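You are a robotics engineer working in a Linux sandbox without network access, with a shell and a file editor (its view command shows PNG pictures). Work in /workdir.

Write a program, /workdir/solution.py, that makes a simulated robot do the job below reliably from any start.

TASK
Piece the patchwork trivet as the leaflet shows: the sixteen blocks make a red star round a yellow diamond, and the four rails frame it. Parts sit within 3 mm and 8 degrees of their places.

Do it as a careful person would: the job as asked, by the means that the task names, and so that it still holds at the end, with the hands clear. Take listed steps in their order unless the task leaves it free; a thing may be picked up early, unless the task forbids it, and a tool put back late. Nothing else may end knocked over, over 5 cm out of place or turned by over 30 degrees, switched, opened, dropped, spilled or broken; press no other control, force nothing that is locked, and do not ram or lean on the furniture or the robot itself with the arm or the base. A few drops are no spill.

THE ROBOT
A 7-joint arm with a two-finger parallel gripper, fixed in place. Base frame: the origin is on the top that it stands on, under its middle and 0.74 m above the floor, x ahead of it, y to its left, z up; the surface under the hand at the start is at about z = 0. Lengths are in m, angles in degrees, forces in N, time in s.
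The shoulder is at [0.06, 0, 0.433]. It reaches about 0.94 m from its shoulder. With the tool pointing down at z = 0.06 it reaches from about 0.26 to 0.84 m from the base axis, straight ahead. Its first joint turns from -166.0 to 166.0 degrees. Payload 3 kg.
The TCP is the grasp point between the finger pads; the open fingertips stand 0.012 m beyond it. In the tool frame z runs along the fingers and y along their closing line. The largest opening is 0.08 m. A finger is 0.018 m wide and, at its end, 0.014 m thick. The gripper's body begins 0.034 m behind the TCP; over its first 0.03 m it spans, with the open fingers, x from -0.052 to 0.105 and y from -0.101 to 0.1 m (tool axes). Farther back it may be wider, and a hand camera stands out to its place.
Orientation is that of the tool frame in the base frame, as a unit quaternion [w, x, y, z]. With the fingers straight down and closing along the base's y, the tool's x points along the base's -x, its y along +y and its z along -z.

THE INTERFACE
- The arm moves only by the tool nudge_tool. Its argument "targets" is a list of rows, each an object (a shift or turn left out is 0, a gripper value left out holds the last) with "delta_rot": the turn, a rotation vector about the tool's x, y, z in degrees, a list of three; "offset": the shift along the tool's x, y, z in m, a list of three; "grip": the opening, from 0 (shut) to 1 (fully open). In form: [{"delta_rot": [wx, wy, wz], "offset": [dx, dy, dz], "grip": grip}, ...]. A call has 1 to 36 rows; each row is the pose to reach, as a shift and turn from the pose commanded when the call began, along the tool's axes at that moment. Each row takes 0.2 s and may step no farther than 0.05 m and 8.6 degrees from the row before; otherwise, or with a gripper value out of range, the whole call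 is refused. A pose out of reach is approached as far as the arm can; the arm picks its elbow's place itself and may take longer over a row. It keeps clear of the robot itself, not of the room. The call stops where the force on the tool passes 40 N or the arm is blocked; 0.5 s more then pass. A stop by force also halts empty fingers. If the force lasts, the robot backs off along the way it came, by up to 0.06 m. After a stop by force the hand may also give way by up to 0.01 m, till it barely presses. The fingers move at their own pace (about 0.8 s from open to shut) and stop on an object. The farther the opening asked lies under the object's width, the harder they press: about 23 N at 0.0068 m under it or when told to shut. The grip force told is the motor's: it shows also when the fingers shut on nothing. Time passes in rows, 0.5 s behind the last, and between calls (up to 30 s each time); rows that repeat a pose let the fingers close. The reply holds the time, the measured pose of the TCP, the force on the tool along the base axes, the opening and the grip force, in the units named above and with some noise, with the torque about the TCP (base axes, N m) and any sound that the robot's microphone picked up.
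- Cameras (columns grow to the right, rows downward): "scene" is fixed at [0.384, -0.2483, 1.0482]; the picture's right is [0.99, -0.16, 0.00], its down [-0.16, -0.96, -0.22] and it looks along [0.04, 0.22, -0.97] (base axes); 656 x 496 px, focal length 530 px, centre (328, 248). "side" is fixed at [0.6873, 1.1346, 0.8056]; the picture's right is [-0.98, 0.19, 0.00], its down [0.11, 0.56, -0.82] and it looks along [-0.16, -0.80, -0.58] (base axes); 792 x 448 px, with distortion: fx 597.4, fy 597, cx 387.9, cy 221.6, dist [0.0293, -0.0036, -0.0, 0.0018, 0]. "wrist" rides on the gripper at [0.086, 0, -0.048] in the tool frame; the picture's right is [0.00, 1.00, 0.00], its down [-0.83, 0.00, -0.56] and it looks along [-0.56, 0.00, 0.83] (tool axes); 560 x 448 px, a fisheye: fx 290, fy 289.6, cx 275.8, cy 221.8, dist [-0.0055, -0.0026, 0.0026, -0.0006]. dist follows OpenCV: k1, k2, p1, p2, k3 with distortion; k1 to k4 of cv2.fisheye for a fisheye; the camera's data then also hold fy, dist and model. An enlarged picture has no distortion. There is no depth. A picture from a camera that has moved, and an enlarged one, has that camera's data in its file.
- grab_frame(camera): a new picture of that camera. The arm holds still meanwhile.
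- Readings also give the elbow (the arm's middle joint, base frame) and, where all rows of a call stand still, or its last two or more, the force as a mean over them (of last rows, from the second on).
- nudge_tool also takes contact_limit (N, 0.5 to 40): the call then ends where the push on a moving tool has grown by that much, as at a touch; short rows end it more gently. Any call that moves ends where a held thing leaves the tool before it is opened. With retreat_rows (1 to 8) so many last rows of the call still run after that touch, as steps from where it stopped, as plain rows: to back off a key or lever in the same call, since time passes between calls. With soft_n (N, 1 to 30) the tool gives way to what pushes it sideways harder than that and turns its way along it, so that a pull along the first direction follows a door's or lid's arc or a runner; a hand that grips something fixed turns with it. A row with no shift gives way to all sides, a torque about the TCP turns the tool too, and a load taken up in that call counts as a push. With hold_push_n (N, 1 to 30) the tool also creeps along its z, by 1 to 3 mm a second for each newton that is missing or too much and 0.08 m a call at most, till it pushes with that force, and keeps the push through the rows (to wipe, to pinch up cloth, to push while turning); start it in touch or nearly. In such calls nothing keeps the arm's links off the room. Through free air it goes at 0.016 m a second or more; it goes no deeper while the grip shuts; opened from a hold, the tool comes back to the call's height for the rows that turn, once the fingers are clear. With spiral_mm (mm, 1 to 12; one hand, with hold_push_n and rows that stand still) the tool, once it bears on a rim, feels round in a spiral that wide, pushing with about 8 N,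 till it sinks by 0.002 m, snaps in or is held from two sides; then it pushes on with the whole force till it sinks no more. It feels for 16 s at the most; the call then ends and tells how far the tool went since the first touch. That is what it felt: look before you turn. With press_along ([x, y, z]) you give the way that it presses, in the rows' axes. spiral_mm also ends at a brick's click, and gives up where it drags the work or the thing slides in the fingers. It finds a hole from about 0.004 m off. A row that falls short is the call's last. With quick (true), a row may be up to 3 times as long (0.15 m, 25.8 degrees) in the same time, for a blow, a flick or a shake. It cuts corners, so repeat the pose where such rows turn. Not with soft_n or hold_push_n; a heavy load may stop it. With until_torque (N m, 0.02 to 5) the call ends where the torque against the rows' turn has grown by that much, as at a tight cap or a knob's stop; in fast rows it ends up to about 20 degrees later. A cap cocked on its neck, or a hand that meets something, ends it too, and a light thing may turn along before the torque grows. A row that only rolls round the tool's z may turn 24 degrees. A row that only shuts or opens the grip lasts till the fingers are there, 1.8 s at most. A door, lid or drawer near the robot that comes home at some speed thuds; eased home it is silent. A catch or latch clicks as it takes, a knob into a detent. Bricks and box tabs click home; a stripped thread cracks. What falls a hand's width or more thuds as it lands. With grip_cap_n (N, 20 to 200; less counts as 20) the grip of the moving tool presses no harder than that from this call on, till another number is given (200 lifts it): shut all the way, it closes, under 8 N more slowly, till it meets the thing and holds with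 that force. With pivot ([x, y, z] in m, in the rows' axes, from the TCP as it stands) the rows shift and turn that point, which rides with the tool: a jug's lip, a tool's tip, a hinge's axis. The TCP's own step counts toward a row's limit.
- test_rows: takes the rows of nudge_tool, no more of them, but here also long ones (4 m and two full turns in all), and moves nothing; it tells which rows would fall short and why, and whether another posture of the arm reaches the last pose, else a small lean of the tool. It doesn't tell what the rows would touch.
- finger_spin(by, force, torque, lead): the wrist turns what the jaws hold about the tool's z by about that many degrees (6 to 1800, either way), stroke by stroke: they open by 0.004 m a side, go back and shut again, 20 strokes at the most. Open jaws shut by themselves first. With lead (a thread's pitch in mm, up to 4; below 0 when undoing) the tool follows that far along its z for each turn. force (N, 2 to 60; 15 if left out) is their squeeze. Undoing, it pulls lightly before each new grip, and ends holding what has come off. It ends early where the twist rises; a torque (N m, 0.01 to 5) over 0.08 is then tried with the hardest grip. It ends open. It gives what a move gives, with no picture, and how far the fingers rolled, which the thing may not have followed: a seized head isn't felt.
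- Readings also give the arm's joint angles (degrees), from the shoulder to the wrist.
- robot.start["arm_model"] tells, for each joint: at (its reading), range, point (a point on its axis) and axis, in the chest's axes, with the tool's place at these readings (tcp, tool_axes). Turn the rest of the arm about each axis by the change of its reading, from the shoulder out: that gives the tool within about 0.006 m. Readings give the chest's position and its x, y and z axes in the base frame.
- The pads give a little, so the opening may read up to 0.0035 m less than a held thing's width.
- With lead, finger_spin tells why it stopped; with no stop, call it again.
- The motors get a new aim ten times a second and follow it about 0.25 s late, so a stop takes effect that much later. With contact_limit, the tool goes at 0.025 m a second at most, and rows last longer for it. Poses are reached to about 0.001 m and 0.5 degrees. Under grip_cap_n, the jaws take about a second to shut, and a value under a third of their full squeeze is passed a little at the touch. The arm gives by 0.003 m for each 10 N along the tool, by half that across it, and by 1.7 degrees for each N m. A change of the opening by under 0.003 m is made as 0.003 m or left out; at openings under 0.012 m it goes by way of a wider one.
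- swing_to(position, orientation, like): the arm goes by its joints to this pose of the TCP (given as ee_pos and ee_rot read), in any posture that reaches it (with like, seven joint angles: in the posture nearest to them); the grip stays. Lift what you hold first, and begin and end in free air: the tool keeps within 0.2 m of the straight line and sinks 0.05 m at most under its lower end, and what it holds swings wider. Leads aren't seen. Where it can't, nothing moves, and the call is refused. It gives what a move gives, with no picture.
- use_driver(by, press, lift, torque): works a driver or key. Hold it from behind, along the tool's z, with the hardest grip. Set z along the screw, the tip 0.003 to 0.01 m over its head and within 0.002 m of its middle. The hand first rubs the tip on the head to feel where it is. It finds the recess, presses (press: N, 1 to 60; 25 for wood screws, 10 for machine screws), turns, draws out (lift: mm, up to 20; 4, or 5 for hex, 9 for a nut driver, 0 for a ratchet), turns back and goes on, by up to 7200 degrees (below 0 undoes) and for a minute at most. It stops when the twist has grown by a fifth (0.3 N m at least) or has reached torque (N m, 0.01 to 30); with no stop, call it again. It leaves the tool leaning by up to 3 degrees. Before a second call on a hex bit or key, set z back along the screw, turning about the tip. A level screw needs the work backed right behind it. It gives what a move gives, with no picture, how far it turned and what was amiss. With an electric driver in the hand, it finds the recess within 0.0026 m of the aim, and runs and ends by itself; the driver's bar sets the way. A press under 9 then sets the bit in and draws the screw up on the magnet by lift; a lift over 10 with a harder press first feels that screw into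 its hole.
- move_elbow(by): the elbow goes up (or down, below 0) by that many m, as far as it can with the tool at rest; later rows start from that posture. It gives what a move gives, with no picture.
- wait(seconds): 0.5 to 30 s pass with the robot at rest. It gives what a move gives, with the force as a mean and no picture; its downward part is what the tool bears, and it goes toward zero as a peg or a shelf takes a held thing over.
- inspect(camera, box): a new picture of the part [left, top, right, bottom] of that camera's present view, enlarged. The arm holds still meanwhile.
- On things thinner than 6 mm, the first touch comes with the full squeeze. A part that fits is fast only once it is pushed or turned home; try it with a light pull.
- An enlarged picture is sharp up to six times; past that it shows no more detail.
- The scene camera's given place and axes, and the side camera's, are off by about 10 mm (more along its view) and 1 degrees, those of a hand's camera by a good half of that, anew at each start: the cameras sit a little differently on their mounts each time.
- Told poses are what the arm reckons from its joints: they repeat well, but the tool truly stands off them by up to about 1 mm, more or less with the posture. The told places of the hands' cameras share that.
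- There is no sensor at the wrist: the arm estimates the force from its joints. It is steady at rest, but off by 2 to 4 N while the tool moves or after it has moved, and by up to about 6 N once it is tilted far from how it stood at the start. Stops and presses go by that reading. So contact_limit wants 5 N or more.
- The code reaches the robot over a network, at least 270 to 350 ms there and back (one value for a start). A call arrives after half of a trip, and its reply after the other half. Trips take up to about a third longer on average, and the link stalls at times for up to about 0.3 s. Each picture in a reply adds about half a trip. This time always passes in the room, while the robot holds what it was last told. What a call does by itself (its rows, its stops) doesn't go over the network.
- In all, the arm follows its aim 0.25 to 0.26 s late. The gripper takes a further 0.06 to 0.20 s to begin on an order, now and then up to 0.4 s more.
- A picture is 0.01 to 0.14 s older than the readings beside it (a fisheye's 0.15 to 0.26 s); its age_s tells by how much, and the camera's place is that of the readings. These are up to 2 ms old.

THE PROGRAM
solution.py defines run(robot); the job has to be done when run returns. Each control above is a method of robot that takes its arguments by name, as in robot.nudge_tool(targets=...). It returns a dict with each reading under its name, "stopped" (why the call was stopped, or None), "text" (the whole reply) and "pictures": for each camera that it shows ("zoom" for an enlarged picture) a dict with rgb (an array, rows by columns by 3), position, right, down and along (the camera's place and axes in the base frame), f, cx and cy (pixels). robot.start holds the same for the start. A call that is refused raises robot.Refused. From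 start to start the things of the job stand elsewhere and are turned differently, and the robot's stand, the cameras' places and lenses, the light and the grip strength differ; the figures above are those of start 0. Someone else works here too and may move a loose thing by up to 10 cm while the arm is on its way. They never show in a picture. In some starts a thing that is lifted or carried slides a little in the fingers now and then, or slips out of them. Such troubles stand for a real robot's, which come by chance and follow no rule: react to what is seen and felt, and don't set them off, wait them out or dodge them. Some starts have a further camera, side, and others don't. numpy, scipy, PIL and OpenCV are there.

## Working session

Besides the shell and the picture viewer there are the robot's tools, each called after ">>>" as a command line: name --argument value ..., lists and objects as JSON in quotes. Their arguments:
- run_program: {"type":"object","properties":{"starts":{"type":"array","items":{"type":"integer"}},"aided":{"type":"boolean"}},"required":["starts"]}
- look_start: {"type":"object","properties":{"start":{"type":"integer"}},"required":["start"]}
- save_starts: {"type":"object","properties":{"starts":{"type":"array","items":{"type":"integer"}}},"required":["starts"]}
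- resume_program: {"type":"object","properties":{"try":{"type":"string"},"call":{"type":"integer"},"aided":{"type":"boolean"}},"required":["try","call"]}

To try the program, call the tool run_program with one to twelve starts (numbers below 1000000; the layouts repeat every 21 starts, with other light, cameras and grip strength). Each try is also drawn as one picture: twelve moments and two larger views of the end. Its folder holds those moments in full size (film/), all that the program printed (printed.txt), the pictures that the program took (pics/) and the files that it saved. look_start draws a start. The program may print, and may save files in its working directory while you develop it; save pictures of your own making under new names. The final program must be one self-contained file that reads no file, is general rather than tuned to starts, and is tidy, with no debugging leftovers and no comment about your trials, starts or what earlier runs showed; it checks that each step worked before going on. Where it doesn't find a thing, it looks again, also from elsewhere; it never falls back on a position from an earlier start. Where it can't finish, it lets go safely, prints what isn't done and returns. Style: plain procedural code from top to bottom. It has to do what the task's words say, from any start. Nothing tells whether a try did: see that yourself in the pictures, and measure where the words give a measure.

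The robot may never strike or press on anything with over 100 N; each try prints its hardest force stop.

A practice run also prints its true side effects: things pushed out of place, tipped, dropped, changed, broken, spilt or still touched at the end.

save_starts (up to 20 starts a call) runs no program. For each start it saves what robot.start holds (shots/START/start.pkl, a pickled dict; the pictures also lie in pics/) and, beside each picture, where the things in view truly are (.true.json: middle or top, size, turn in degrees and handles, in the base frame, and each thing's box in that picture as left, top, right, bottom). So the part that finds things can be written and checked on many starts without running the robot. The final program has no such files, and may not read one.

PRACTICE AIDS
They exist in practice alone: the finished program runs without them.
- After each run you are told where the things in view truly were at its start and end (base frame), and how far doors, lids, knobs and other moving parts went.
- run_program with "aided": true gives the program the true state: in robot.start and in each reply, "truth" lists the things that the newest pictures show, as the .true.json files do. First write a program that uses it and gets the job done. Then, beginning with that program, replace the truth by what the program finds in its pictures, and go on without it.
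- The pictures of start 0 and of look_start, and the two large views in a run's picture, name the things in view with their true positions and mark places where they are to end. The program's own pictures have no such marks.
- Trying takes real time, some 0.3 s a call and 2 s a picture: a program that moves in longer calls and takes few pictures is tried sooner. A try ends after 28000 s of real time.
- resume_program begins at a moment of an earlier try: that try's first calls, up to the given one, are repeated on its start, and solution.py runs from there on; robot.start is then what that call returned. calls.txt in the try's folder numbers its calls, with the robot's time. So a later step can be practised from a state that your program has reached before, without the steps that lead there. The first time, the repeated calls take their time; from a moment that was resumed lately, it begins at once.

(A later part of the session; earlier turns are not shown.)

```bash
cd /workdir && cat src/a_head.py src/b_cam.py src/c_board.py
```

```text
"""Piece the patchwork trivet: sixteen blocks row by row, then the four rails.

Everything is measured with the hand camera. Poses are 4x4 matrices in the base frame.
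"""
import itertools

import cv2
import numpy as np
from scipy import ndimage
from scipy.optimize import least_squares
from scipy.spatial.transform import Rotation

# The kit, in metres. A part's frame is at the middle of its top face, z up; the
# coloured corner of a block (red or blue) lies towards (+x, +y). A block that lies
# upside down shows bare wood with a hole and is "blank"; one that leans is "tumbled".
UNNAMED = ("blank", "tumbled")
BOARD_HALF, BOARD_THICK = 0.1148, 0.011
PITCH = 0.046
BLOCK_HALF, BLOCK_THICK, BLOCK_CHAMFER = 0.0225, 0.014, 0.0015
PAINT_HALF, SOCKET_RADIUS = 0.0217, 0.0045
RAIL_HALF, RAIL_THICK = (0.103, 0.011), 0.014
RAIL_SEAT, HOLE_X, HOLE_RADIUS = (-0.0112, 0.1037), 0.075, 0.0043
MAT_THICK = 0.008
PEG_GRIP = 0.051  # across the two tall pegs at a corner
SHORT_PEG, TALL_PEG = (0.0042, 0.0062, 0.002), (0.0037, 0.0162, 0.0015)  # radius, height, chamfer

# The robot.
SHOULDER = np.array([0.06, 0.0, 0.433])
TIP, FULL_OPEN = 0.012, 0.08
CAMERA_AT, CAMERA_LEAN = (0.086, 0.0, -0.048), 34.2
HAND_BOXES = (((-0.021, -0.102, -0.11), (0.021, 0.102, -0.035)), ((0.075, -0.015, -0.087), (0.108, 0.015, -0.047)),
              ((0.03, -0.007, -0.095), (0.07, 0.007, -0.066)), ((-0.053, -0.025, -0.085), (-0.027, 0.025, -0.045)))
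PLATE = (-0.2, -0.135, 0.074), (0.155, 0.215, 0.103)  # the arm stands on it, and it overhangs the table
COLUMN_RADIUS, PEDESTAL_RADIUS = 0.075, 0.115

S = {}  # what is known so far: the latest readings, the parts, the map


class Slipped(RuntimeError):
    """The held part has left the fingers."""


# ---------------------------------------------------------------- geometry

def pose(at=(0, 0, 0), turn=(0, 0, 0)):
    """A pose from a place and a rotation vector in degrees."""
    T = np.eye(4)
    T[:3, :3] = Rotation.from_rotvec(np.array(turn, float), degrees=True).as_matrix()
    T[:3, 3] = at
    return T


def spin(degrees):
    return pose(turn=(0, 0, degrees))


def inverse(T):
    return np.linalg.inv(T)


def raised(T, height):
    return pose((0, 0, height)) @ T


def carry(T, points):
    return np.asarray(points) @ T[:3, :3].T + T[:3, 3]


def carry_all(poses, points):
    """Points (P, 3) or (N, P, 3) carried by each of N poses."""
    return points @ poses[:, :3, :3].transpose(0, 2, 1) + poses[:, None, :3, 3]


def rotation_of(T):
    return Rotation.from_matrix(T[:3, :3]).as_rotvec(degrees=True)


def yaw_of(T):
    return np.degrees(np.arctan2(T[..., 1, 0], T[..., 0, 0]))


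def tilt_of(T):
    return np.degrees(np.arccos(min(1.0, abs(T[2, 2]))))


def wrap(angle, period=360):
    return (angle + period / 2) % period - period / 2


def apart(A, B):
    """Level distance between two poses."""
    return np.linalg.norm(A[:2, 3] - B[:2, 3])


def azimuth(point):
    return np.degrees(np.arctan2(point[..., 1] - SHOULDER[1], point[..., 0] - SHOULDER[0]))


def radius_of(point):
    return np.linalg.norm(point[..., :2] - SHOULDER[:2], axis=-1)


def hand_pose(at, yaw, lean=0.0):
    """Fingers down, the camera's side towards yaw, leaning about the closing line."""
    return pose(at, (0, 0, yaw)) @ pose(turn=(180, 0, 0)) @ pose(turn=(0, lean, 0))


def polar(radius, angle, z):
    return SHOULDER[0] + radius * np.cos(np.radians(angle)), radius * np.sin(np.radians(angle)), z


def camera_on_hand():
    return pose(CAMERA_AT, (0, -CAMERA_LEAN, 0)) @ spin(90)


def levelled(T, z):
    return pose((T[0, 3], T[1, 3], z), (0, 0, yaw_of(T)))


def like_turns(kind):
    """The turns after which a part looks the same."""
    return {"red": (0,), "blue": (0,), "rail": (0, 180)}.get(kind, (0, 90, 180, 270))


def half_size(kind):
    """Half length, half width and thickness of a part."""
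    return (*RAIL_HALF, RAIL_THICK) if kind == "rail" else (BLOCK_HALF, BLOCK_HALF, BLOCK_THICK)


def box_of(kind, T):
    hx, hy, thick = half_size(kind)
    return T, np.array([-hx, -hy, -thick]), np.array([hx, hy, 0.0])


def box_points(low, high, step):
    """Points on a box's surface."""
    ticks = [np.linspace(a, b, int(np.ceil((b - a) / step - 1e-6)) + 1) for a, b in zip(low, high)]
    grid = np.stack(np.meshgrid(*ticks), -1).reshape(-1, 3)
    return grid[(np.isclose(grid, low) | np.isclose(grid, high)).any(1)]


def box_distance(points, T, low, high):
    local = (points - T[:3, 3]) @ T[:3, :3]
    gap = np.maximum(low - local, local - high)
    return np.linalg.norm(np.maximum(gap, 0), axis=-1) + np.minimum(gap.max(-1), 0)


# ---------------------------------------------------------------- pictures

def make_view(picture, opening):
    told = np.eye(4)
    u, _, vt = np.linalg.svd(np.column_stack([picture[k] for k in ("right", "down", "along")]))
    told[:3, :3], told[:3, 3] = u @ vt, picture["position"]
    return {"rgb": np.ascontiguousarray(picture["rgb"]), "told": told, "opening": opening,
            "hand": told @ inverse(camera_on_hand()),
            "focal": np.array([picture["f"], picture.get("fy", picture["f"])]),
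            "centre": np.array([picture["cx"], picture["cy"]]) - 0.5,
            "dist": picture["dist"] if picture.get("model") == "fisheye" else None}


def camera_of(view):
    """Where the camera truly was: its told pose, corrected by the measured mounting."""
    return view["told"] @ S["mount"]


def project(view, points):
    c = carry(inverse(camera_of(view)), points)
    if view["dist"] is None:
        scale = 1 / np.maximum(c[..., 2], 1e-6)
    else:
        r = np.hypot(c[..., 0], c[..., 1]) + 1e-12
        t = np.arctan2(r, c[..., 2])
        k, t2 = view["dist"], np.minimum(t * t, 2.0)
        scale = t * (1 + t2 * (k[0] + t2 * (k[1] + t2 * (k[2] + t2 * k[3])))) / r
    return c[..., :2] * scale[..., None] * view["focal"] + view["centre"]


def finger_boxes(hand, opening):
    boxes = []
    for side in (-1, 1):
        for y0, y1, z0, z1 in ((0, 0.015, -0.009, TIP), (0.008, 0.024, -0.02, -0.004), (0.016, 0.034, -0.04, -0.014)):
            ys = sorted((side * (opening / 2 + y0), side * (opening / 2 + y1)))
            boxes.append((hand, np.array([-0.0095, ys[0], z0]), np.array([0.0095, ys[1], z1])))
    return boxes


def hidden(eye, points, boxes, margin):
    """Which points have one of the boxes between them and the eye."""
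    out = np.zeros(points.shape[:-1], bool)
    for T, low, high in boxes:
        back = inverse(T)
        start = carry(back, eye)
        way = carry(back, points) - start
        way[np.abs(way) < 1e-9] = 1e-9
        a, b = (low - margin - start) / way, (high + margin - start) / way
        enter, leave = np.minimum(a, b).max(-1), np.maximum(a, b).min(-1)
        out |= (enter < leave) & (enter < 1) & (leave > 0)
    return out


def usable_pixels(view):
    """The part of a picture that shows the room: not the hand, nor the lens's dark rim."""
    if "usable" not in view:
        rows, columns = view["rgb"].shape[:2]
        mask = np.zeros((rows, columns), np.uint8)
        mask[2:-2, 2:-2] = 1
        body = (view["hand"], np.array([-0.03, -0.1, -0.09]), np.array([0.03, 0.1, -0.033]))
        grid = np.stack(np.meshgrid([0, 1], np.linspace(0, 1, 9), [0, 1]), -1).reshape(-1, 3)
        for T, low, high in finger_boxes(view["hand"], view["opening"]) + [body]:
            margin = 0.001 if S.get("calibrated") else 0.007
            outline = project(view, carry(T, low - margin + grid * (high - low + 2 * margin)))
            cv2.fillConvexPoly(mask, cv2.convexHull(np.clip(outline, -2e4, 2e4).astype(np.int32)), 0)
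        if view["dist"] is not None:
            v, u = np.ogrid[:rows, :columns]
            mask[np.hypot(u - view["centre"][0], v - view["centre"][1]) > 1.06 * view["focal"][0]] = 0
        view["usable"] = mask
    return view["usable"]


def sample(image, uv, how=cv2.INTER_LINEAR):
    uv = np.asarray(uv, np.float32)
    return cv2.remap(image, uv.reshape(-1, uv.shape[-2], 2), None, how)


def plan_view(view, T, half, step):
    """The picture laid flat on the xy plane of T (columns along x, rows along y), and where it is valid."""
    n = int(round(half / step / 4))
    ticks = (np.arange(2 * n + 1) - n) * 4 * step
    x, y = np.meshgrid(ticks, ticks)
    coarse = project(view, carry(T, np.stack([x, y, 0 * x], -1))).astype(np.float32)
    fine = np.arange(8 * n + 1, dtype=np.float32) / 4
    uv = cv2.remap(np.clip(coarse, -1e4, 1e4), *np.meshgrid(fine, fine), cv2.INTER_LINEAR)
    shrink = step * view["focal"][0] / np.linalg.norm(camera_of(view)[:3, 3] - T[:3, 3])
    rgb = cv2.GaussianBlur(view["rgb"], (0, 0), shrink / 2) if shrink > 1.5 else view["rgb"]
    return sample(rgb, uv), sample(usable_pixels(view), uv, cv2.INTER_NEAREST) > 0


def plan_point(T, image, step, pixel):
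    middle = (image.shape[0] - 1) / 2
    return carry(T, [(pixel[0] - middle) * step, (pixel[1] - middle) * step, 0.0])


def ratio(rgb, a, b):
    """How far channel a exceeds channel b, whatever the brightness."""
    rgb = np.asarray(rgb, np.float32)
    return (rgb[..., a] - rgb[..., b]) / (rgb[..., a] + rgb[..., b] + 12)


def colours_of(view):
    """The picture, weighted so that paint stands out against bare wood."""
    return view["rgb"].astype(np.float32) * np.float32([0.6, 0.8, 1.2])


def lightness(rgb):
    return np.log(rgb[..., 0] + np.float32(12))


def is_green(rgb):
    return (ratio(rgb, 1, 0) > 0.06) & (ratio(rgb, 1, 2) > -0.03)


# ---------------------------------------------------------------- fitting a model's edges to a picture

def segment(a, b, inward, count, trim=0.1):
    """Points along a straight edge, each with its direction and the way into the plain side."""
    t = np.linspace(trim, 1 - trim, count)[:, None]
    a, b = np.array(a, float), np.array(b, float)
    return np.stack(np.broadcast_arrays(a + t * (b - a), (b - a) / np.linalg.norm(b - a), np.array(inward, float)), 1)


def circle(x, radius):
    """Points round a hole on the x axis, in the same form."""
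    angles = np.linspace(0, 2 * np.pi, 16, endpoint=False)
    out = np.column_stack([np.cos(angles), np.sin(angles), 0 * angles])
    return np.stack([out * radius + (x, 0, 0), np.cross(out, (0, 0, 1)), out], 1)


def turned(edges, degrees):
    return edges @ spin(degrees)[:3, :3].T


def measure_edges(view, T, edges, feature, floor, reach, boxes):
    """Walk from the plain side across each edge and find the first clear change of colour."""
    points = carry(T, edges[:, 0])
    uv = project(view, points)
    along = project(view, points + 1e-4 * edges[:, 1] @ T[:3, :3].T) - uv
    inward = project(view, points + 1e-4 * edges[:, 2] @ T[:3, :3].T) - uv
    along /= np.linalg.norm(along, axis=1, keepdims=True) + 1e-12
    normal = along[:, ::-1] * (1, -1)
    stretch = (normal * inward).sum(1) / 1e-4
    normal *= -np.sign(stretch)[:, None]
    span = np.clip(np.abs(stretch) * reach, 3.5, 45)
    t = np.arange(-np.ceil(span.max()) - 1, np.ceil(span.max()) + 1.1, 0.5)
    lines = uv[:, None] + normal[:, None] * t[:, None]
    inside = np.abs(t) <= span[:, None]
    profile = sum(sample(feature, lines + along[:, None] * k).reshape(len(uv), len(t), -1) for k in (-2, -1, 0, 1, 2)) / 5
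    slope = ndimage.gaussian_filter1d(profile, 1.5, axis=1, order=1) * 2
    slope = (np.linalg.norm(slope, axis=2) if slope.shape[2] > 1 else -slope[..., 0]) * inside
    peaks = (slope >= np.roll(slope, 1, 1)) & (slope > np.roll(slope, -1, 1))
    peaks &= slope > np.maximum(floor, 0.35 * slope.max(1, keepdims=True))
    k = np.clip(peaks.argmax(1), 1, len(t) - 2)
    a, b, c = (slope[np.arange(len(uv)), k + d] for d in (-1, 0, 1))
    offset = t[k] + 0.25 * (a - c) / np.minimum(a - 2 * b + c, -1e-9)
    seen = (sample(usable_pixels(view), lines, cv2.INTER_NEAREST) > 0) | ~inside
    seen = seen.all(1) & ~hidden(camera_of(view)[:3, 3], points, boxes, 0.0007)
    return seen, peaks.any(1), uv + normal * offset[:, None], normal


def fit_edges(view, T, model, reaches, spread, boxes=(), slack=0.0002):
    """Refine pose T so that the model's edges meet the picture's.

    model(T) lists (edges, feature image, weakest slope); spread is how far T may be off
    (x, y, z, then turns). Returns the pose and the share of the visible edge points that fit to within slack.
    """
    first, spread, change = T, np.array(spread, float), np.zeros(6)
    for reach in reaches:
        groups = [(e[:, 0], *measure_edges(view, T, e, f, floor, reach, boxes)) for e, f, floor in model(T)]
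        points, seen, found, goal, normal = (np.concatenate(column) for column in zip(*groups))
        use = seen & found
        if use.sum() < 12:
            return first, 0.0
        points, goal, normal = points[use], goal[use], normal[use]
        pixel = np.median(np.linalg.norm(carry(T, points) - camera_of(view)[:3, 3], axis=1)) / view["focal"][0]
        tolerance = max(0.5, 0.00008 / pixel)

        def misfit(x):
            moved = first @ pose(x[:3] * spread[:3], x[3:] * spread[3:])
            return ((project(view, carry(moved, points)) - goal) * normal).sum(1)

        for softness in np.geomspace(max(tolerance, reach / pixel / 2), tolerance, 5):
            error = misfit(change)
            slopes = np.column_stack([misfit(change + 1e-3 * d) - error for d in np.eye(6)]) / 1e-3
            weight = 1 / (1 + (error / softness) ** 2) ** 2 / softness ** 2
            stiffness = slopes.T @ (slopes * weight[:, None]) + np.eye(6)
            change = change - np.linalg.solve(stiffness, slopes.T @ (weight * error) + change)
        T = first @ pose(change[:3] * spread[:3], change[3:] * spread[3:])
    return T, (np.abs(misfit(change)) < max(1.25, slack / pixel)).sum() / seen.sum()


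# ---------------------------------------------------------------- the board

def seats():
    """Every part's kind and place on the board, in the leaflet's order (the board's +y is its top)."""
    out = []
    for y in (1.5, 0.5, -0.5, -1.5):
        for x in (-1.5, -0.5, 0.5, 1.5):
            rim_x, rim_y = abs(x) > 1, abs(y) > 1
            kind = "cream" if rim_x and rim_y else "red" if rim_x or rim_y else "blue"
            corner = np.sign(x) * (-1 if rim_x else 1), np.sign(y) * (-1 if rim_y else 1)
            turn = np.degrees(np.arctan2(corner[1], corner[0])) - 45
            out.append({"kind": kind, "at": pose((x * PITCH, y * PITCH, BLOCK_THICK), (0, 0, turn)), "filled": False})
    for side in range(4):
        out.append({"kind": "rail", "at": spin(90 * side) @ pose((*RAIL_SEAT, RAIL_THICK)), "filled": False})
    return out


def free_pegs():
    pegs = []
    for seat in S["seats"]:
        if seat["filled"]:
            continue
        if seat["kind"] == "rail":
            pegs += [(carry(seat["at"], (x, 0, 0))[:2], TALL_PEG) for x in (-HOLE_X, HOLE_X)]
        else:
            pegs.append((seat["at"][:2, 3], SHORT_PEG))
    return pegs


def peg_outline(eye, at, radius, height, chamfer):
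    """Points of a peg's outline as seen from the eye, all in the board's frame."""
    angles = np.linspace(0, 2 * np.pi, 36, endpoint=False)
    ring = np.column_stack([np.cos(angles), np.sin(angles), 0 * angles])
    points = np.vstack([ring * r + (*at, z) for r, z in ((radius, 0), (radius, height - chamfer), (radius - chamfer, height))])
    sight = np.array([*at, height / 2]) - eye
    sight /= np.linalg.norm(sight)
    across = np.cross(sight, (0.001, 0, 1))
    across /= np.linalg.norm(across)
    outward = ring[::3] @ np.array([across, np.cross(sight, across), sight])
    rays = (points - eye) / ((points - eye) @ sight)[:, None]
    return np.stack([points[(rays @ outward.T).argmax(0)], np.cross(sight, outward), outward], 1)


def board_model(view):
    green = cv2.GaussianBlur(ratio(view["rgb"], 1, 0), (0, 0), 0.6)
    seam = segment((-PAINT_HALF, PAINT_HALF, 0), (PAINT_HALF, -PAINT_HALF, 0), (0.707, 0.707, 0), 10, 0.17)
    seams = [seam @ seat["at"][:3, :3].T + [seat["at"][:3, 3], (0, 0, 0), (0, 0, 0)]
             for seat in S["seats"] if seat["filled"] and seat["kind"] in ("red", "blue")]
    seams = [(np.concatenate(seams), colours_of(view), 2.5)] if seams else []

    def model(T):
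        eye = carry(inverse(T), camera_of(view)[:3, 3])
        edges = [peg_outline(eye, at, *size) for at, size in free_pegs()]
        for side in range(0, 360, 90):
            if turned(eye, -side)[1] < BOARD_HALF - 0.005:
                top = segment((-BOARD_HALF, BOARD_HALF, -0.0004), (BOARD_HALF, BOARD_HALF, -0.0004), (0, -1, 0), 24, 0.04)
                edges.append(turned(top, side))
        return [(np.concatenate(edges), green, 0.012)] + seams
    return model


def seated_boxes(T):
    return [box_of(seat["kind"], T @ seat["at"]) for seat in S["seats"] if seat["filled"]]


def board_pattern(step):
    """What the board should now look like from above: green, red and blue, and a rim that is not green."""
    n = int(0.135 / step)
    x, y = np.meshgrid(*[np.arange(-n, n + 1) * step] * 2)
    pattern = np.zeros((*x.shape, 3), np.float32)
    pattern[..., 0] = np.where(np.maximum(abs(x), abs(y)) < BOARD_HALF, 1, -1)
    for seat in S["seats"]:
        if seat["filled"]:
            local = carry(inverse(seat["at"]), np.stack([x, y, 0 * x], -1))
            hx, hy, _ = half_size(seat["kind"])
            covered = (abs(local[..., 0]) < hx) & (abs(local[..., 1]) < hy)
            pattern[covered] = -0.5
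            if seat["kind"] in ("red", "blue"):
                pattern[covered & (local[..., 0] + local[..., 1] > 0), 1 if seat["kind"] == "red" else 2] = 1
    return pattern


def spot_board(view, near, half, yaws):
    """Rough pose of the board within half of near, and how well it matches (1 is perfect)."""
    covered = np.mean([seat["filled"] for seat in S["seats"][:16]])
    step, plane = 0.004, pose((near[0], near[1], S["level"] + covered * BLOCK_THICK))
    rgb, valid = plan_view(view, plane, half + 0.17, step)
    colours = np.dstack([is_green(rgb), ratio(rgb, 0, 1) - ratio(rgb, 1, 2) > 0.17, ratio(rgb, 2, 0) > 0.1]) * valid[..., None]
    pattern = np.pad(board_pattern(step), ((8, 8), (8, 8), (0, 0)))
    middle, best = (len(pattern) - 1) / 2, (-np.inf, None)
    for yaw in yaws:
        rotated = cv2.warpAffine(pattern, cv2.getRotationMatrix2D((middle, middle), -yaw, 1), pattern.shape[:2])
        _, score, _, pixel = cv2.minMaxLoc(cv2.matchTemplate(colours.astype(np.float32), rotated, cv2.TM_CCORR))
        if score > best[0]:
            best = score, pose(plan_point(plane, rgb, step, np.add(pixel, middle)), (0, 0, yaw))
    return levelled(best[1], S["level"]), best[0] / pattern.clip(0).sum()


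def fit_board(view, T, reaches, spread, boxes=()):
    seated = [(at, low, high - (0, 0, 0.0022)) for at, low, high in seated_boxes(T)]
    return fit_edges(view, T, board_model(view), reaches, spread, seated + list(boxes))


def solve_mount(views, boards):
    """The camera's mounting for which all views agree on one level board at the known height."""
    corners = np.array([(x, y, 0) for x in (-0.08, 0.08) for y in (-0.08, 0.08)])
    in_camera = [carry(inverse(camera_of(v)) @ T, corners) for v, T in zip(views, boards)]

    def unpack(x):
        return pose(x[:3], x[3:6]), pose((x[6], x[7], S["level"]), (0, 0, x[8]))

    def misfit(x):
        mount, board = unpack(x)
        gaps = [carry(v["told"] @ mount, c) - carry(board, corners) for v, c in zip(views, in_camera)]
        return np.concatenate([np.ravel(gaps) / 0.0005, x[:3] / 0.01, x[3:6] / 0.6])

    result = least_squares(misfit, [0, 0, 0, 0, 0, 0, *boards[0][:2, 3], yaw_of(boards[0])], loss="soft_l1", x_scale="jac")
    return (*unpack(result.x), 0.0005 * np.sqrt(np.mean(result.fun[:-6] ** 2)))
```

```bash
cd /workdir && cat src/d_map.py src/e_parts.py
```

```text
# ---------------------------------------------------------------- a height map of what stands about

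MAP_HALF, MAP_STEP, GRID_CELLS = 1.2, 0.005, 260
LOW_TOP, UNSEEN_TOP = 0.036, 0.31  # the parts stay under the first; all else is taken to reach the second until mapped


def stereo_points(first, second):
    """Points on what two neighbouring views both show."""
    a, b = camera_of(first)[:3, 3], camera_of(second)[:3, 3]
    base, step = np.linalg.norm(b - a), 0.0018
    along = (b - a) / base
    up = np.array([0, 0, 1]) - along[2] * along
    up /= np.linalg.norm(up)
    plane = np.eye(4)
    plane[:3, :3], plane[:3, 3] = np.column_stack([along, np.cross(up, along), up]), (a + b) / 2 - up * a[2]
    (left, valid_left), (right, valid_right) = (plan_view(v, plane, 0.56, step) for v in (first, second))
    matcher = cv2.StereoSGBM_create(-16, 112, 7, P1=1200, P2=9000, disp12MaxDiff=1, preFilterCap=31,
                                    uniquenessRatio=12, speckleWindowSize=250, speckleRange=1)
    shift = matcher.compute(left, right) / 16.0
    row, column = np.nonzero((shift > -15) & (cv2.erode(valid_left.astype(np.uint8), np.ones((9, 9))) > 0))
    shift = shift[row, column]
    keep = cv2.erode(valid_right.astype(np.uint8), np.ones((9, 9)))[row, np.clip(column - shift, 0, len(left) - 1).astype(int)] > 0
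    middle = (len(left) - 1) / 2
    ground = carry(plane, np.column_stack([column - middle, row - middle, 0 * row]) * step)
    return (ground + (a - ground) * (shift * step / (shift * step + base))[:, None])[keep]


def level_out(points):
    """The points shifted up or down so that the table among them lies at height 0."""
    low = points[np.abs(points[:, 2]) < 0.025][::7]
    if len(low) < 500:
        return points
    middle = low.mean(0)
    terms = np.column_stack([(low - middle)[:, :2], np.ones(len(low))])
    plane = np.array([0, 0, np.percentile(low[:, 2], 25)])
    for band in (0.005, 0.004, 0.003, 0.003, 0.002, 0.002):
        above = low[:, 2] - terms @ plane
        near = (above < band) & (above > -2 * band)
        plane += np.linalg.solve(terms[near].T @ terms[near] + np.diag([1, 1, 1]), terms[near].T @ above[near])
    return points - np.outer((points - middle)[:, :2] @ plane[:2] + plane[2], (0, 0, 1))


def map_cell(points):
    cell = ((points[..., :2] + MAP_HALF) / MAP_STEP).astype(int)
    return tuple(np.moveaxis(np.clip(cell, 0, int(2 * MAP_HALF / MAP_STEP) - 1), -1, 0))


def height_map(views):
    """Per cell, the greatest height that two pairs of views agree on, and the median over all pairs.

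    False matches pile up on dark, even surfaces, so a low thing must also show in the median close by.
    """
    size = int(2 * MAP_HALF / MAP_STEP)
    layers = []
    for first, second in zip(views, views[1:]):
        points = level_out(stereo_points(first, second))
        layer = np.full((size, size), -1.0, np.float32)
        np.maximum.at(layer, map_cell(points), points[:, 2])
        layers.append(ndimage.median_filter(layer, 3))
    layers = np.sort(layers, axis=0)
    count = np.maximum((layers > -1).sum(0), 2)
    high, median = layers[-2], np.take_along_axis(layers, -(count[None] // 2) - 1, 0)[0]
    backed = ndimage.maximum_filter(median, 5) + 0.002
    return np.where((high < 0.12) & (backed > -0.5), np.minimum(high, backed), high), median


def build_map(views):
    """Keep the heights, and a grid of distances to everything that is taller than the parts."""
    heights, surface = height_map(views)
    ticks = (np.arange(len(heights)) + 0.5) * MAP_STEP - MAP_HALF
    x, y = np.meshgrid(ticks, ticks, indexing="ij")
    heights[(x < PLATE[1][0] + 0.03) & (y > PLATE[0][1] - 0.03) & (y < PLATE[1][1] + 0.03)] = -1
    tall = ndimage.binary_opening(heights > LOW_TOP, np.ones((2, 2)))
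    patches, _ = ndimage.label(tall)
    tall &= np.bincount(patches.ravel())[patches] > 30
    tops = np.where(tall, heights, 0)
    towering = ndimage.binary_opening(tops > 0.18, np.ones((3, 3)))
    tops[(heights == -1) & (ndimage.distance_transform_edt(~towering) * MAP_STEP < 0.07)] = 0.32
    corner = np.array(map_cell(S["board"][:3, 3])) - GRID_CELLS // 2
    corner = np.clip(corner, 0, len(heights) - GRID_CELLS)
    tops = tops[corner[0]:corner[0] + GRID_CELLS, corner[1]:corner[1] + GRID_CELLS]
    solid = np.minimum(tops, 0.33)[..., None] > (np.arange(84) + 0.5) * MAP_STEP
    distance = ndimage.distance_transform_edt(~solid).astype(np.float32) - 0.5
    distance[solid] = 0.5 - ndimage.distance_transform_cdt(solid, "chessboard")[solid]
    surface[heights == -1] = -1
    S["floor"] = MAT_THICK * ndimage.binary_dilation((surface > MAT_THICK / 2) | (surface == -1), iterations=2)
    S.update(heights=surface, distances=distance * MAP_STEP, grid_origin=np.append(corner * MAP_STEP - MAP_HALF, 0) + MAP_STEP / 2)


def unmap_parts():
    """Fill in the heights under the loose parts from what is round them, as they will not stay there."""
    covered = np.zeros(S["heights"].shape, bool)
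    for part in S["parts"]:
        covered[map_cell(part_points(part["kind"], part["at"]))] = True
    covered = ndimage.binary_dilation(covered, np.ones((3, 3)), iterations=3)
    S["heights"] = S["heights"][tuple(ndimage.distance_transform_edt(covered, return_distances=False, return_indices=True))]


def tall_distance(points):
    if "distances" not in S:
        return points[..., 2] - UNSEEN_TOP
    cells = np.moveaxis((points - S["grid_origin"]) / MAP_STEP, -1, 0)
    above = np.maximum(points[..., 2] - S["distances"].shape[2] * MAP_STEP, 0)
    return ndimage.map_coordinates(S["distances"], cells, order=1, mode="nearest") + above


def floor_distance(points):
    """Height above the table, or above a mat where there may be one."""
    return points[..., 2] - (S["floor"][map_cell(points)] if "floor" in S else MAT_THICK)


def in_sight(eye, point):
    """Whether nothing tall, nor the robot's stand, is between the eye and the point."""
    line = point + (eye - point) * np.linspace(0.06, 1, 40)[:, None]
    return min(tall_distance(line).min() + 0.004, stand_distance(line).min()) > 0


# ---------------------------------------------------------------- blocks and rails in pictures

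def block_top(kind, half):
    """The edges of a block's top: its four sides, and the seam between its two colours."""
    edges = [turned(segment((-half, half, 0), (half, half, 0), (0, -1, 0), 14, 0.15), side) for side in range(0, 360, 90)]
    if kind in ("red", "blue"):
        edges.append(segment((-half, half, 0), (half, -half, 0), (0.707, 0.707, 0), 14, 0.15))
    return np.concatenate(edges)


def block_model(view, kind):
    top = block_top(kind, PAINT_HALF if kind in ("red", "blue") else (PAINT_HALF + BLOCK_HALF) / 2)
    socket = [(circle(0, SOCKET_RADIUS), lightness(view["rgb"]), 0.04)] if kind == "blank" else []
    groups = [(top, colours_of(view), 2.5)] + socket
    return lambda T: groups


def held_block_model(view, kind):
    """The fingers hide a held block's sides, so the outline of the flank that faces the camera has to tell its distance."""
    top, colour, half, foot = block_top(kind, PAINT_HALF), colours_of(view), BLOCK_HALF, BLOCK_CHAMFER - BLOCK_THICK
    flank = np.concatenate([segment((half, -half, foot), (half, half, foot), (0, 0, 1), 14, 0.15)]
                           + [segment((half, y, 0), (half, y, foot), (0, -np.sign(y), 0), 10, 0.2) for y in (-half, half)])

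    def model(T):
        x, y, _ = carry(inverse(T), camera_of(view)[:3, 3])
        return [(np.concatenate([top, turned(flank, 90 * round(np.degrees(np.arctan2(y, x)) / 90))]), colour, 2.5)]
    return model


def colour_at(view, T, points, percentile=50):
    uv = project(view, carry(T, points))[None]
    seen = sample(usable_pixels(view), uv, cv2.INTER_NEAREST)[0] > 0
    return np.percentile(sample(view["rgb"], uv)[0][seen], percentile, axis=0) if seen.sum() > len(points) / 3 else None


def name_block(view, T):
    """The kind of the block whose top is at T, and T turned to its coloured corner; (None, T) if it is no block."""
    patch = np.array([(x, y, 0) for y in (0.01, 0.014, 0.018) for x in np.linspace(0.005 - y, y - 0.005, 5)])
    quarters = [colour_at(view, T @ spin(90 * k), patch) for k in range(4)]
    if any(q is None for q in quarters):
        return None, T
    quarters = np.array(quarters, float)
    red, warm = ratio(quarters, 0, 1), ratio(quarters, 1, 2)
    for k in range(4):
        own, other = [k, k - 1], [k - 2, k - 3]
        if red[own].min() > red[other].max() + 0.08 and red[other].max() < 0.09 and warm[own].max() < 0.15 \
                and quarters[other, 1].min() > 1.2 * quarters[own, 1].max():
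            return "red", T @ spin(90 * k)
        if warm[own].max() < -0.05 and red[own].max() < 0 and warm[other].min() > warm[own].max() + 0.2 and red[other].min() > -0.03:
            return "blue", T @ spin(90 * k)
    around, middle = colour_at(view, T, circle(0, 0.034)[:, 0]), colour_at(view, T, circle(0, 0.003)[:, 0], 15)
    if around is None or middle is None or np.ptp(red) > 0.05 or np.ptp(warm) > 0.08 or quarters[:, 1].min() < 0.65 * quarters[:, 1].max():
        return None, T
    if middle[1] < 0.7 * quarters[:, 1].min():
        return "blank" if -0.01 < red.mean() < 0.14 and 0.04 < warm.mean() < 0.3 else None, T
    if -0.04 < red.mean() < 0.09 and -0.05 < warm.mean() < 0.2 and quarters[:, 1].mean() > 0.9 * around[1]:
        return "cream", T
    return None, T


def block_shapes(view, plane, half):
    """Rough poses of bright squares and of red or blue half squares of a block's size."""
    step = 0.001
    rgb, valid = plan_view(view, plane, half, step)
    rgb = cv2.GaussianBlur(rgb, (0, 0), 0.8)
    area = (2 * PAINT_HALF / step) ** 2
    layers = ((ratio(rgb, 0, 1), np.arange(0.12, 0.55, 0.06), 3), (ratio(rgb, 2, 0), np.arange(0.04, 0.45, 0.07), 3),
              (rgb.min(2), np.geomspace(55, 245, 14), 4))
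    found = []
    for layer, levels, corners in layers:
        for level in levels:
            mask = cv2.morphologyEx(((layer > level) & valid).astype(np.uint8), cv2.MORPH_OPEN, np.ones((3, 3), np.uint8))
            for outline in cv2.findContours(mask, cv2.RETR_LIST, cv2.CHAIN_APPROX_SIMPLE)[0]:
                size = cv2.contourArea(outline)
                if not 0.55 < size / area * (2 if corners == 3 else 1) < 1.5:
                    continue
                if corners == 4:
                    centre, sides, turn = cv2.minAreaRect(outline)
                    fill = size / (sides[0] * sides[1]) if min(sides) > 0.72 * max(sides) else 0
                else:
                    hull, tips = cv2.minEnclosingTriangle(outline.astype(np.float32))
                    if tips is None or tips.size != 6:
                        continue
                    tips = tips.reshape(3, 2)
                    lengths = np.linalg.norm(np.roll(tips, 1, 0) - np.roll(tips, 2, 0), axis=1)
                    a, b = np.delete(tips, lengths.argmax(), 0)
                    centre, turn = (a + b) / 2, np.degrees(np.arctan2(*(a - b)[::-1])) + 45
                    fill = size / hull if 1.15 < lengths.max() / lengths.min() < 1.8 else 0
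                if fill > 0.8:
                    found.append((fill, pose(plan_point(plane, rgb, step, centre), (0, 0, turn + yaw_of(plane)))))
    shapes = []
    for _, T in sorted(found, key=lambda item: -item[0]):
        if all(apart(T, other) > 0.012 for other in shapes):
            shapes.append(T)
    return shapes


def rail_model(view):
    rgb, colour = cv2.GaussianBlur(view["rgb"], (0, 0), 0.6), colours_of(view)
    hue = np.dstack([ratio(rgb, 0, 2), ratio(rgb, 0, 1)])
    length, width = RAIL_HALF
    end = segment((length, -width, 0), (length, width, 0), (-1, 0, 0), 6, 0.23)
    side = segment((-length, width - 0.00015, 0), (length, width - 0.00015, 0), (0, -1, 0), 40, 0.03)
    foot = segment((-length, width, -RAIL_THICK), (length, width, -RAIL_THICK), (0, -1, 0), 30, 0.03)

    def model(T):
        eye = carry(inverse(T), camera_of(view)[:3, 3])
        groups = []
        for turn, x in ((0, HOLE_X), (180, -HOLE_X)):
            groups.append((np.concatenate([turned(end, turn), turned(side, turn), circle(x, HOLE_RADIUS)]), colour, 2.0))
            if turned(eye, -turn)[1] > width + 0.004:
                groups.append((turned(foot, turn), hue, 0.01))
        return groups
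    return model


def dark_spots(rgb, valid):
    """The pixels of round, dark spots in wood, in a plan view with steps of a millimetre."""
    light = cv2.GaussianBlur(lightness(rgb), (0, 0), 1.3)
    kernels = np.ones((13, 13)), np.ones((1, 17)), np.ones((17, 1)), np.eye(13), np.eye(13)[::-1]
    depth = np.min([cv2.morphologyEx(light, cv2.MORPH_BLACKHAT, np.uint8(kernel)) for kernel in kernels], 0)
    depth = cv2.GaussianBlur(depth, (0, 0), 1.5)
    spots = (depth > 0.16) & (depth == cv2.dilate(depth, np.ones((15, 15)))) & valid & (cv2.blur(ratio(rgb, 0, 1), (17, 17)) > 0.01)
    return np.argwhere(spots)[:, ::-1].astype(float)


def holed_shapes(view, plane, half):
    """Rough poses of rails (brown bars with two dark holes the right way apart) and of blanks (squares round one)."""
    step = 0.001
    rgb, valid = plan_view(view, plane, half, step)
    spots, shapes = dark_spots(rgb, valid), []
    light, brown = cv2.GaussianBlur(lightness(rgb), (0, 0), 1.3), cv2.blur(ratio(rgb, 0, 1), (3, 3))
    smooth = cv2.GaussianBlur(rgb.astype(np.float32), (0, 0), 1.5)
    edges = np.minimum(np.linalg.norm(np.dstack(np.gradient(smooth, axis=(0, 1))), axis=2), 12)
    square = box_points((-BLOCK_HALF, -BLOCK_HALF, 0), (BLOCK_HALF, BLOCK_HALF, 0.001), 0.002) / step
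    square = square[np.abs(square[:, :2]).max(1) > BLOCK_HALF / step - 0.1]
    squares = np.array([turned(square, turn)[:, :2] for turn in range(0, 90, 3)])
    for i, a in enumerate(spots):
        if np.ptp(sample(light, a + circle(0, 0.013 / step)[None, :, 0, :2])) < 0.3:
            turn = 3 * sample(edges, a + squares).mean(1).argmax()
            shapes.append(("blank", pose(plan_point(plane, rgb, step, a), (0, 0, turn + yaw_of(plane)))))
        for b in spots[:i][abs(np.linalg.norm(spots[:i] - a, axis=1) * step / (2 * HOLE_X) - 1) < 0.13]:
            line = (a + (b - a) * np.r_[-0.12:-0.06:3j, 0.08:0.92:30j, 1.06:1.12:3j][:, None])[None]
            if sample(brown, line).min() > 0.03 and np.ptp(sample(light, line)) < 0.8:
                turn = np.degrees(np.arctan2(*(b - a)[::-1]))
                shapes.append(("rail", pose(plan_point(plane, rgb, step, (a + b) / 2), (0, 0, turn + yaw_of(plane)))))
    return shapes


def hole_contrast(view, T, x):
    """How much a rail's hole differs from the wood round it, nearly all the way round."""
    uv = project(view, carry(T, [circle(x, radius)[:, 0] for radius in (0.0028, 0.0062)]))
    inner, outer = np.log(sample(view["rgb"], uv) + np.float32(20))
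    return np.percentile(np.linalg.norm(inner - outer, axis=1) * sample(usable_pixels(view), uv, cv2.INTER_NEAREST).all(0), 35)


def fit_part(view, kind, T, reaches, spread, slack, held=False):
    """The part's pose near T, and how well it fits. A rail's sides fit anywhere along them, so a hole must show too."""
    model = rail_model(view) if kind == "rail" else held_block_model(view, kind) if held else block_model(view, kind)
    T, share = fit_edges(view, T, model, reaches, spread, (), slack)
    if kind == "rail" and max(hole_contrast(view, T, x) for x in (-HOLE_X, HOLE_X)) < 0.15:
        return T, 0.0
    return T, share


def along_sight(T, eye, rise):
    """T slid along the line of sight until its top has risen by so much."""
    ray = eye - T[:3, 3]
    return pose(ray * rise / (ray @ T[:3, 2])) @ T


def measure_part(view, kind, T):
    """The part of this kind near T as the picture shows it, or None if it is not there."""
    eye = camera_of(view)[:3, 3]
    distance = np.linalg.norm(eye - T[:3, 3])
    reaches, spread = (0.005, 0.003, 0.0015), (0.01, 0.01, 0.01 if distance < 0.3 else 0.002)
    roll, slack = (0.3, 0.0011) if kind == "rail" else (10, 0.0004)
    flat, flat_share = fit_part(view, kind, levelled(T, T[2, 3]), reaches, (*spread, 0.01, 0.01, 10), slack)
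    T, share = fit_part(view, kind, T, reaches, (*spread, roll, 10, 10), slack)
    if flat_share > share - (0.15 if kind in ("rail", "blank") else 0.05) or kind == "blank" and flat_share > 0.6:
        T, share = flat, max(share, flat_share)
    if share < 0.6 or not -0.008 < T[2, 3] - S["level"] < 0.05 or not in_sight(eye, T[:3, 3]):
        return None
    if kind != "rail":
        name, T = name_block(view, T)
        if name != kind:
            return None
    if not over_board(kind, T):
        T = along_sight(T, eye, np.clip(T[2, 3], BLOCK_THICK, BLOCK_THICK + MAT_THICK if distance > 0.2 else None) - T[2, 3])
    return {"kind": kind, "at": T, "doubt": distance / share, "eye": eye}


def over_board(kind, T):
    local = carry(inverse(S["board"]), part_points(kind, T))
    return np.abs(local[:, :2]).max(1).min() < BOARD_HALF - 0.006


def find_parts(view, near, half):
    """The blocks and rails that a picture shows within half of near, seated ones apart."""
    plane = pose((near[0], near[1], S["level"] + 0.01))
    guesses = [name_block(view, T) for T in block_shapes(view, plane, half)]
    guesses += holed_shapes(view, plane, half + 0.08)
    parts = []
    for kind, T in guesses:
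        part = kind and measure_part(view, kind, T)
        if part and not is_seated(part) and all(apart(part["at"], other["at"]) > 0.012 for other in parts):
            parts.append(part)
    return parts


def in_seated_part(T):
    return any(box_distance(T[:3, 3], *box) < 0.004 for box in seated_boxes(S["board"]))


def lies_at(seat, part):
    """Whether the part, which may have been seen at a wrong distance, lies over the seat and is turned as that asks."""
    at, period = part["at"], 360 / len(like_turns(part["kind"]))
    if "eye" in part:
        at = along_sight(at, part["eye"], S["level"] + BLOCK_THICK - at[2, 3])
    at = inverse(S["board"] @ seat["at"]) @ at
    fitting = part["kind"] == seat["kind"] or part["kind"] == "tumbled" and seat["kind"] != "rail"
    return fitting and apart(at, np.eye(4)) < 0.006 and abs(wrap(yaw_of(at), period)) < 13


def is_seated(part):
    """Whether a sighting is of a seated part, or of a pattern that seated parts make."""
    return in_seated_part(part["at"]) or any(seat["filled"] and lies_at(seat, part) for seat in S["seats"])


def meeting_point(eyes, points, pull):
    """Where the lines from the eyes through the points meet; pull draws that towards the usual height of a part's top."""
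    weight = np.diag([0, 0, pull])
    total = weight @ (0, 0, S["level"] + 0.009)
    for eye, ray in zip(eyes, np.subtract(points, eyes)):
        across = np.eye(3) - np.outer(ray, ray) / (ray @ ray)
        weight, total = weight + across, total + across @ eye
    return np.linalg.solve(weight, total)


def agreed_parts(sightings):
    """The parts that several views agree on."""
    parts = []
    for best in sorted(sightings, key=lambda part: part["doubt"]):
        same = [part for part in sightings if part["kind"] == best["kind"] and apart(part["at"], best["at"]) < 0.016]
        if len(same) > 1 and all(apart(best["at"], part["at"]) > 0.02 for part in parts):
            point = meeting_point([part["eye"] for part in same], [part["at"][:3, 3] for part in same], 0.03)
            parts.append({"kind": best["kind"], "at": pose(point, (0, 0, yaw_of(best["at"]))), "doubt": 0.22})
    return parts


def remember(sightings):
    """Add the sightings to the list of loose parts, or bring its entries up to date."""
    for seen in sightings:
        known = [part for part in S["parts"] if apart(part["at"], seen["at"]) < 0.018]
        if not known:
            S["parts"].append(seen)
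        elif seen["doubt"] < 1.1 * known[0]["doubt"] or seen["kind"] != known[0]["kind"] or apart(known[0]["at"], seen["at"]) > 0.008:
            known[0].update(seen)


def forget(part):
    S["parts"] = [other for other in S["parts"] if other is not part]
```

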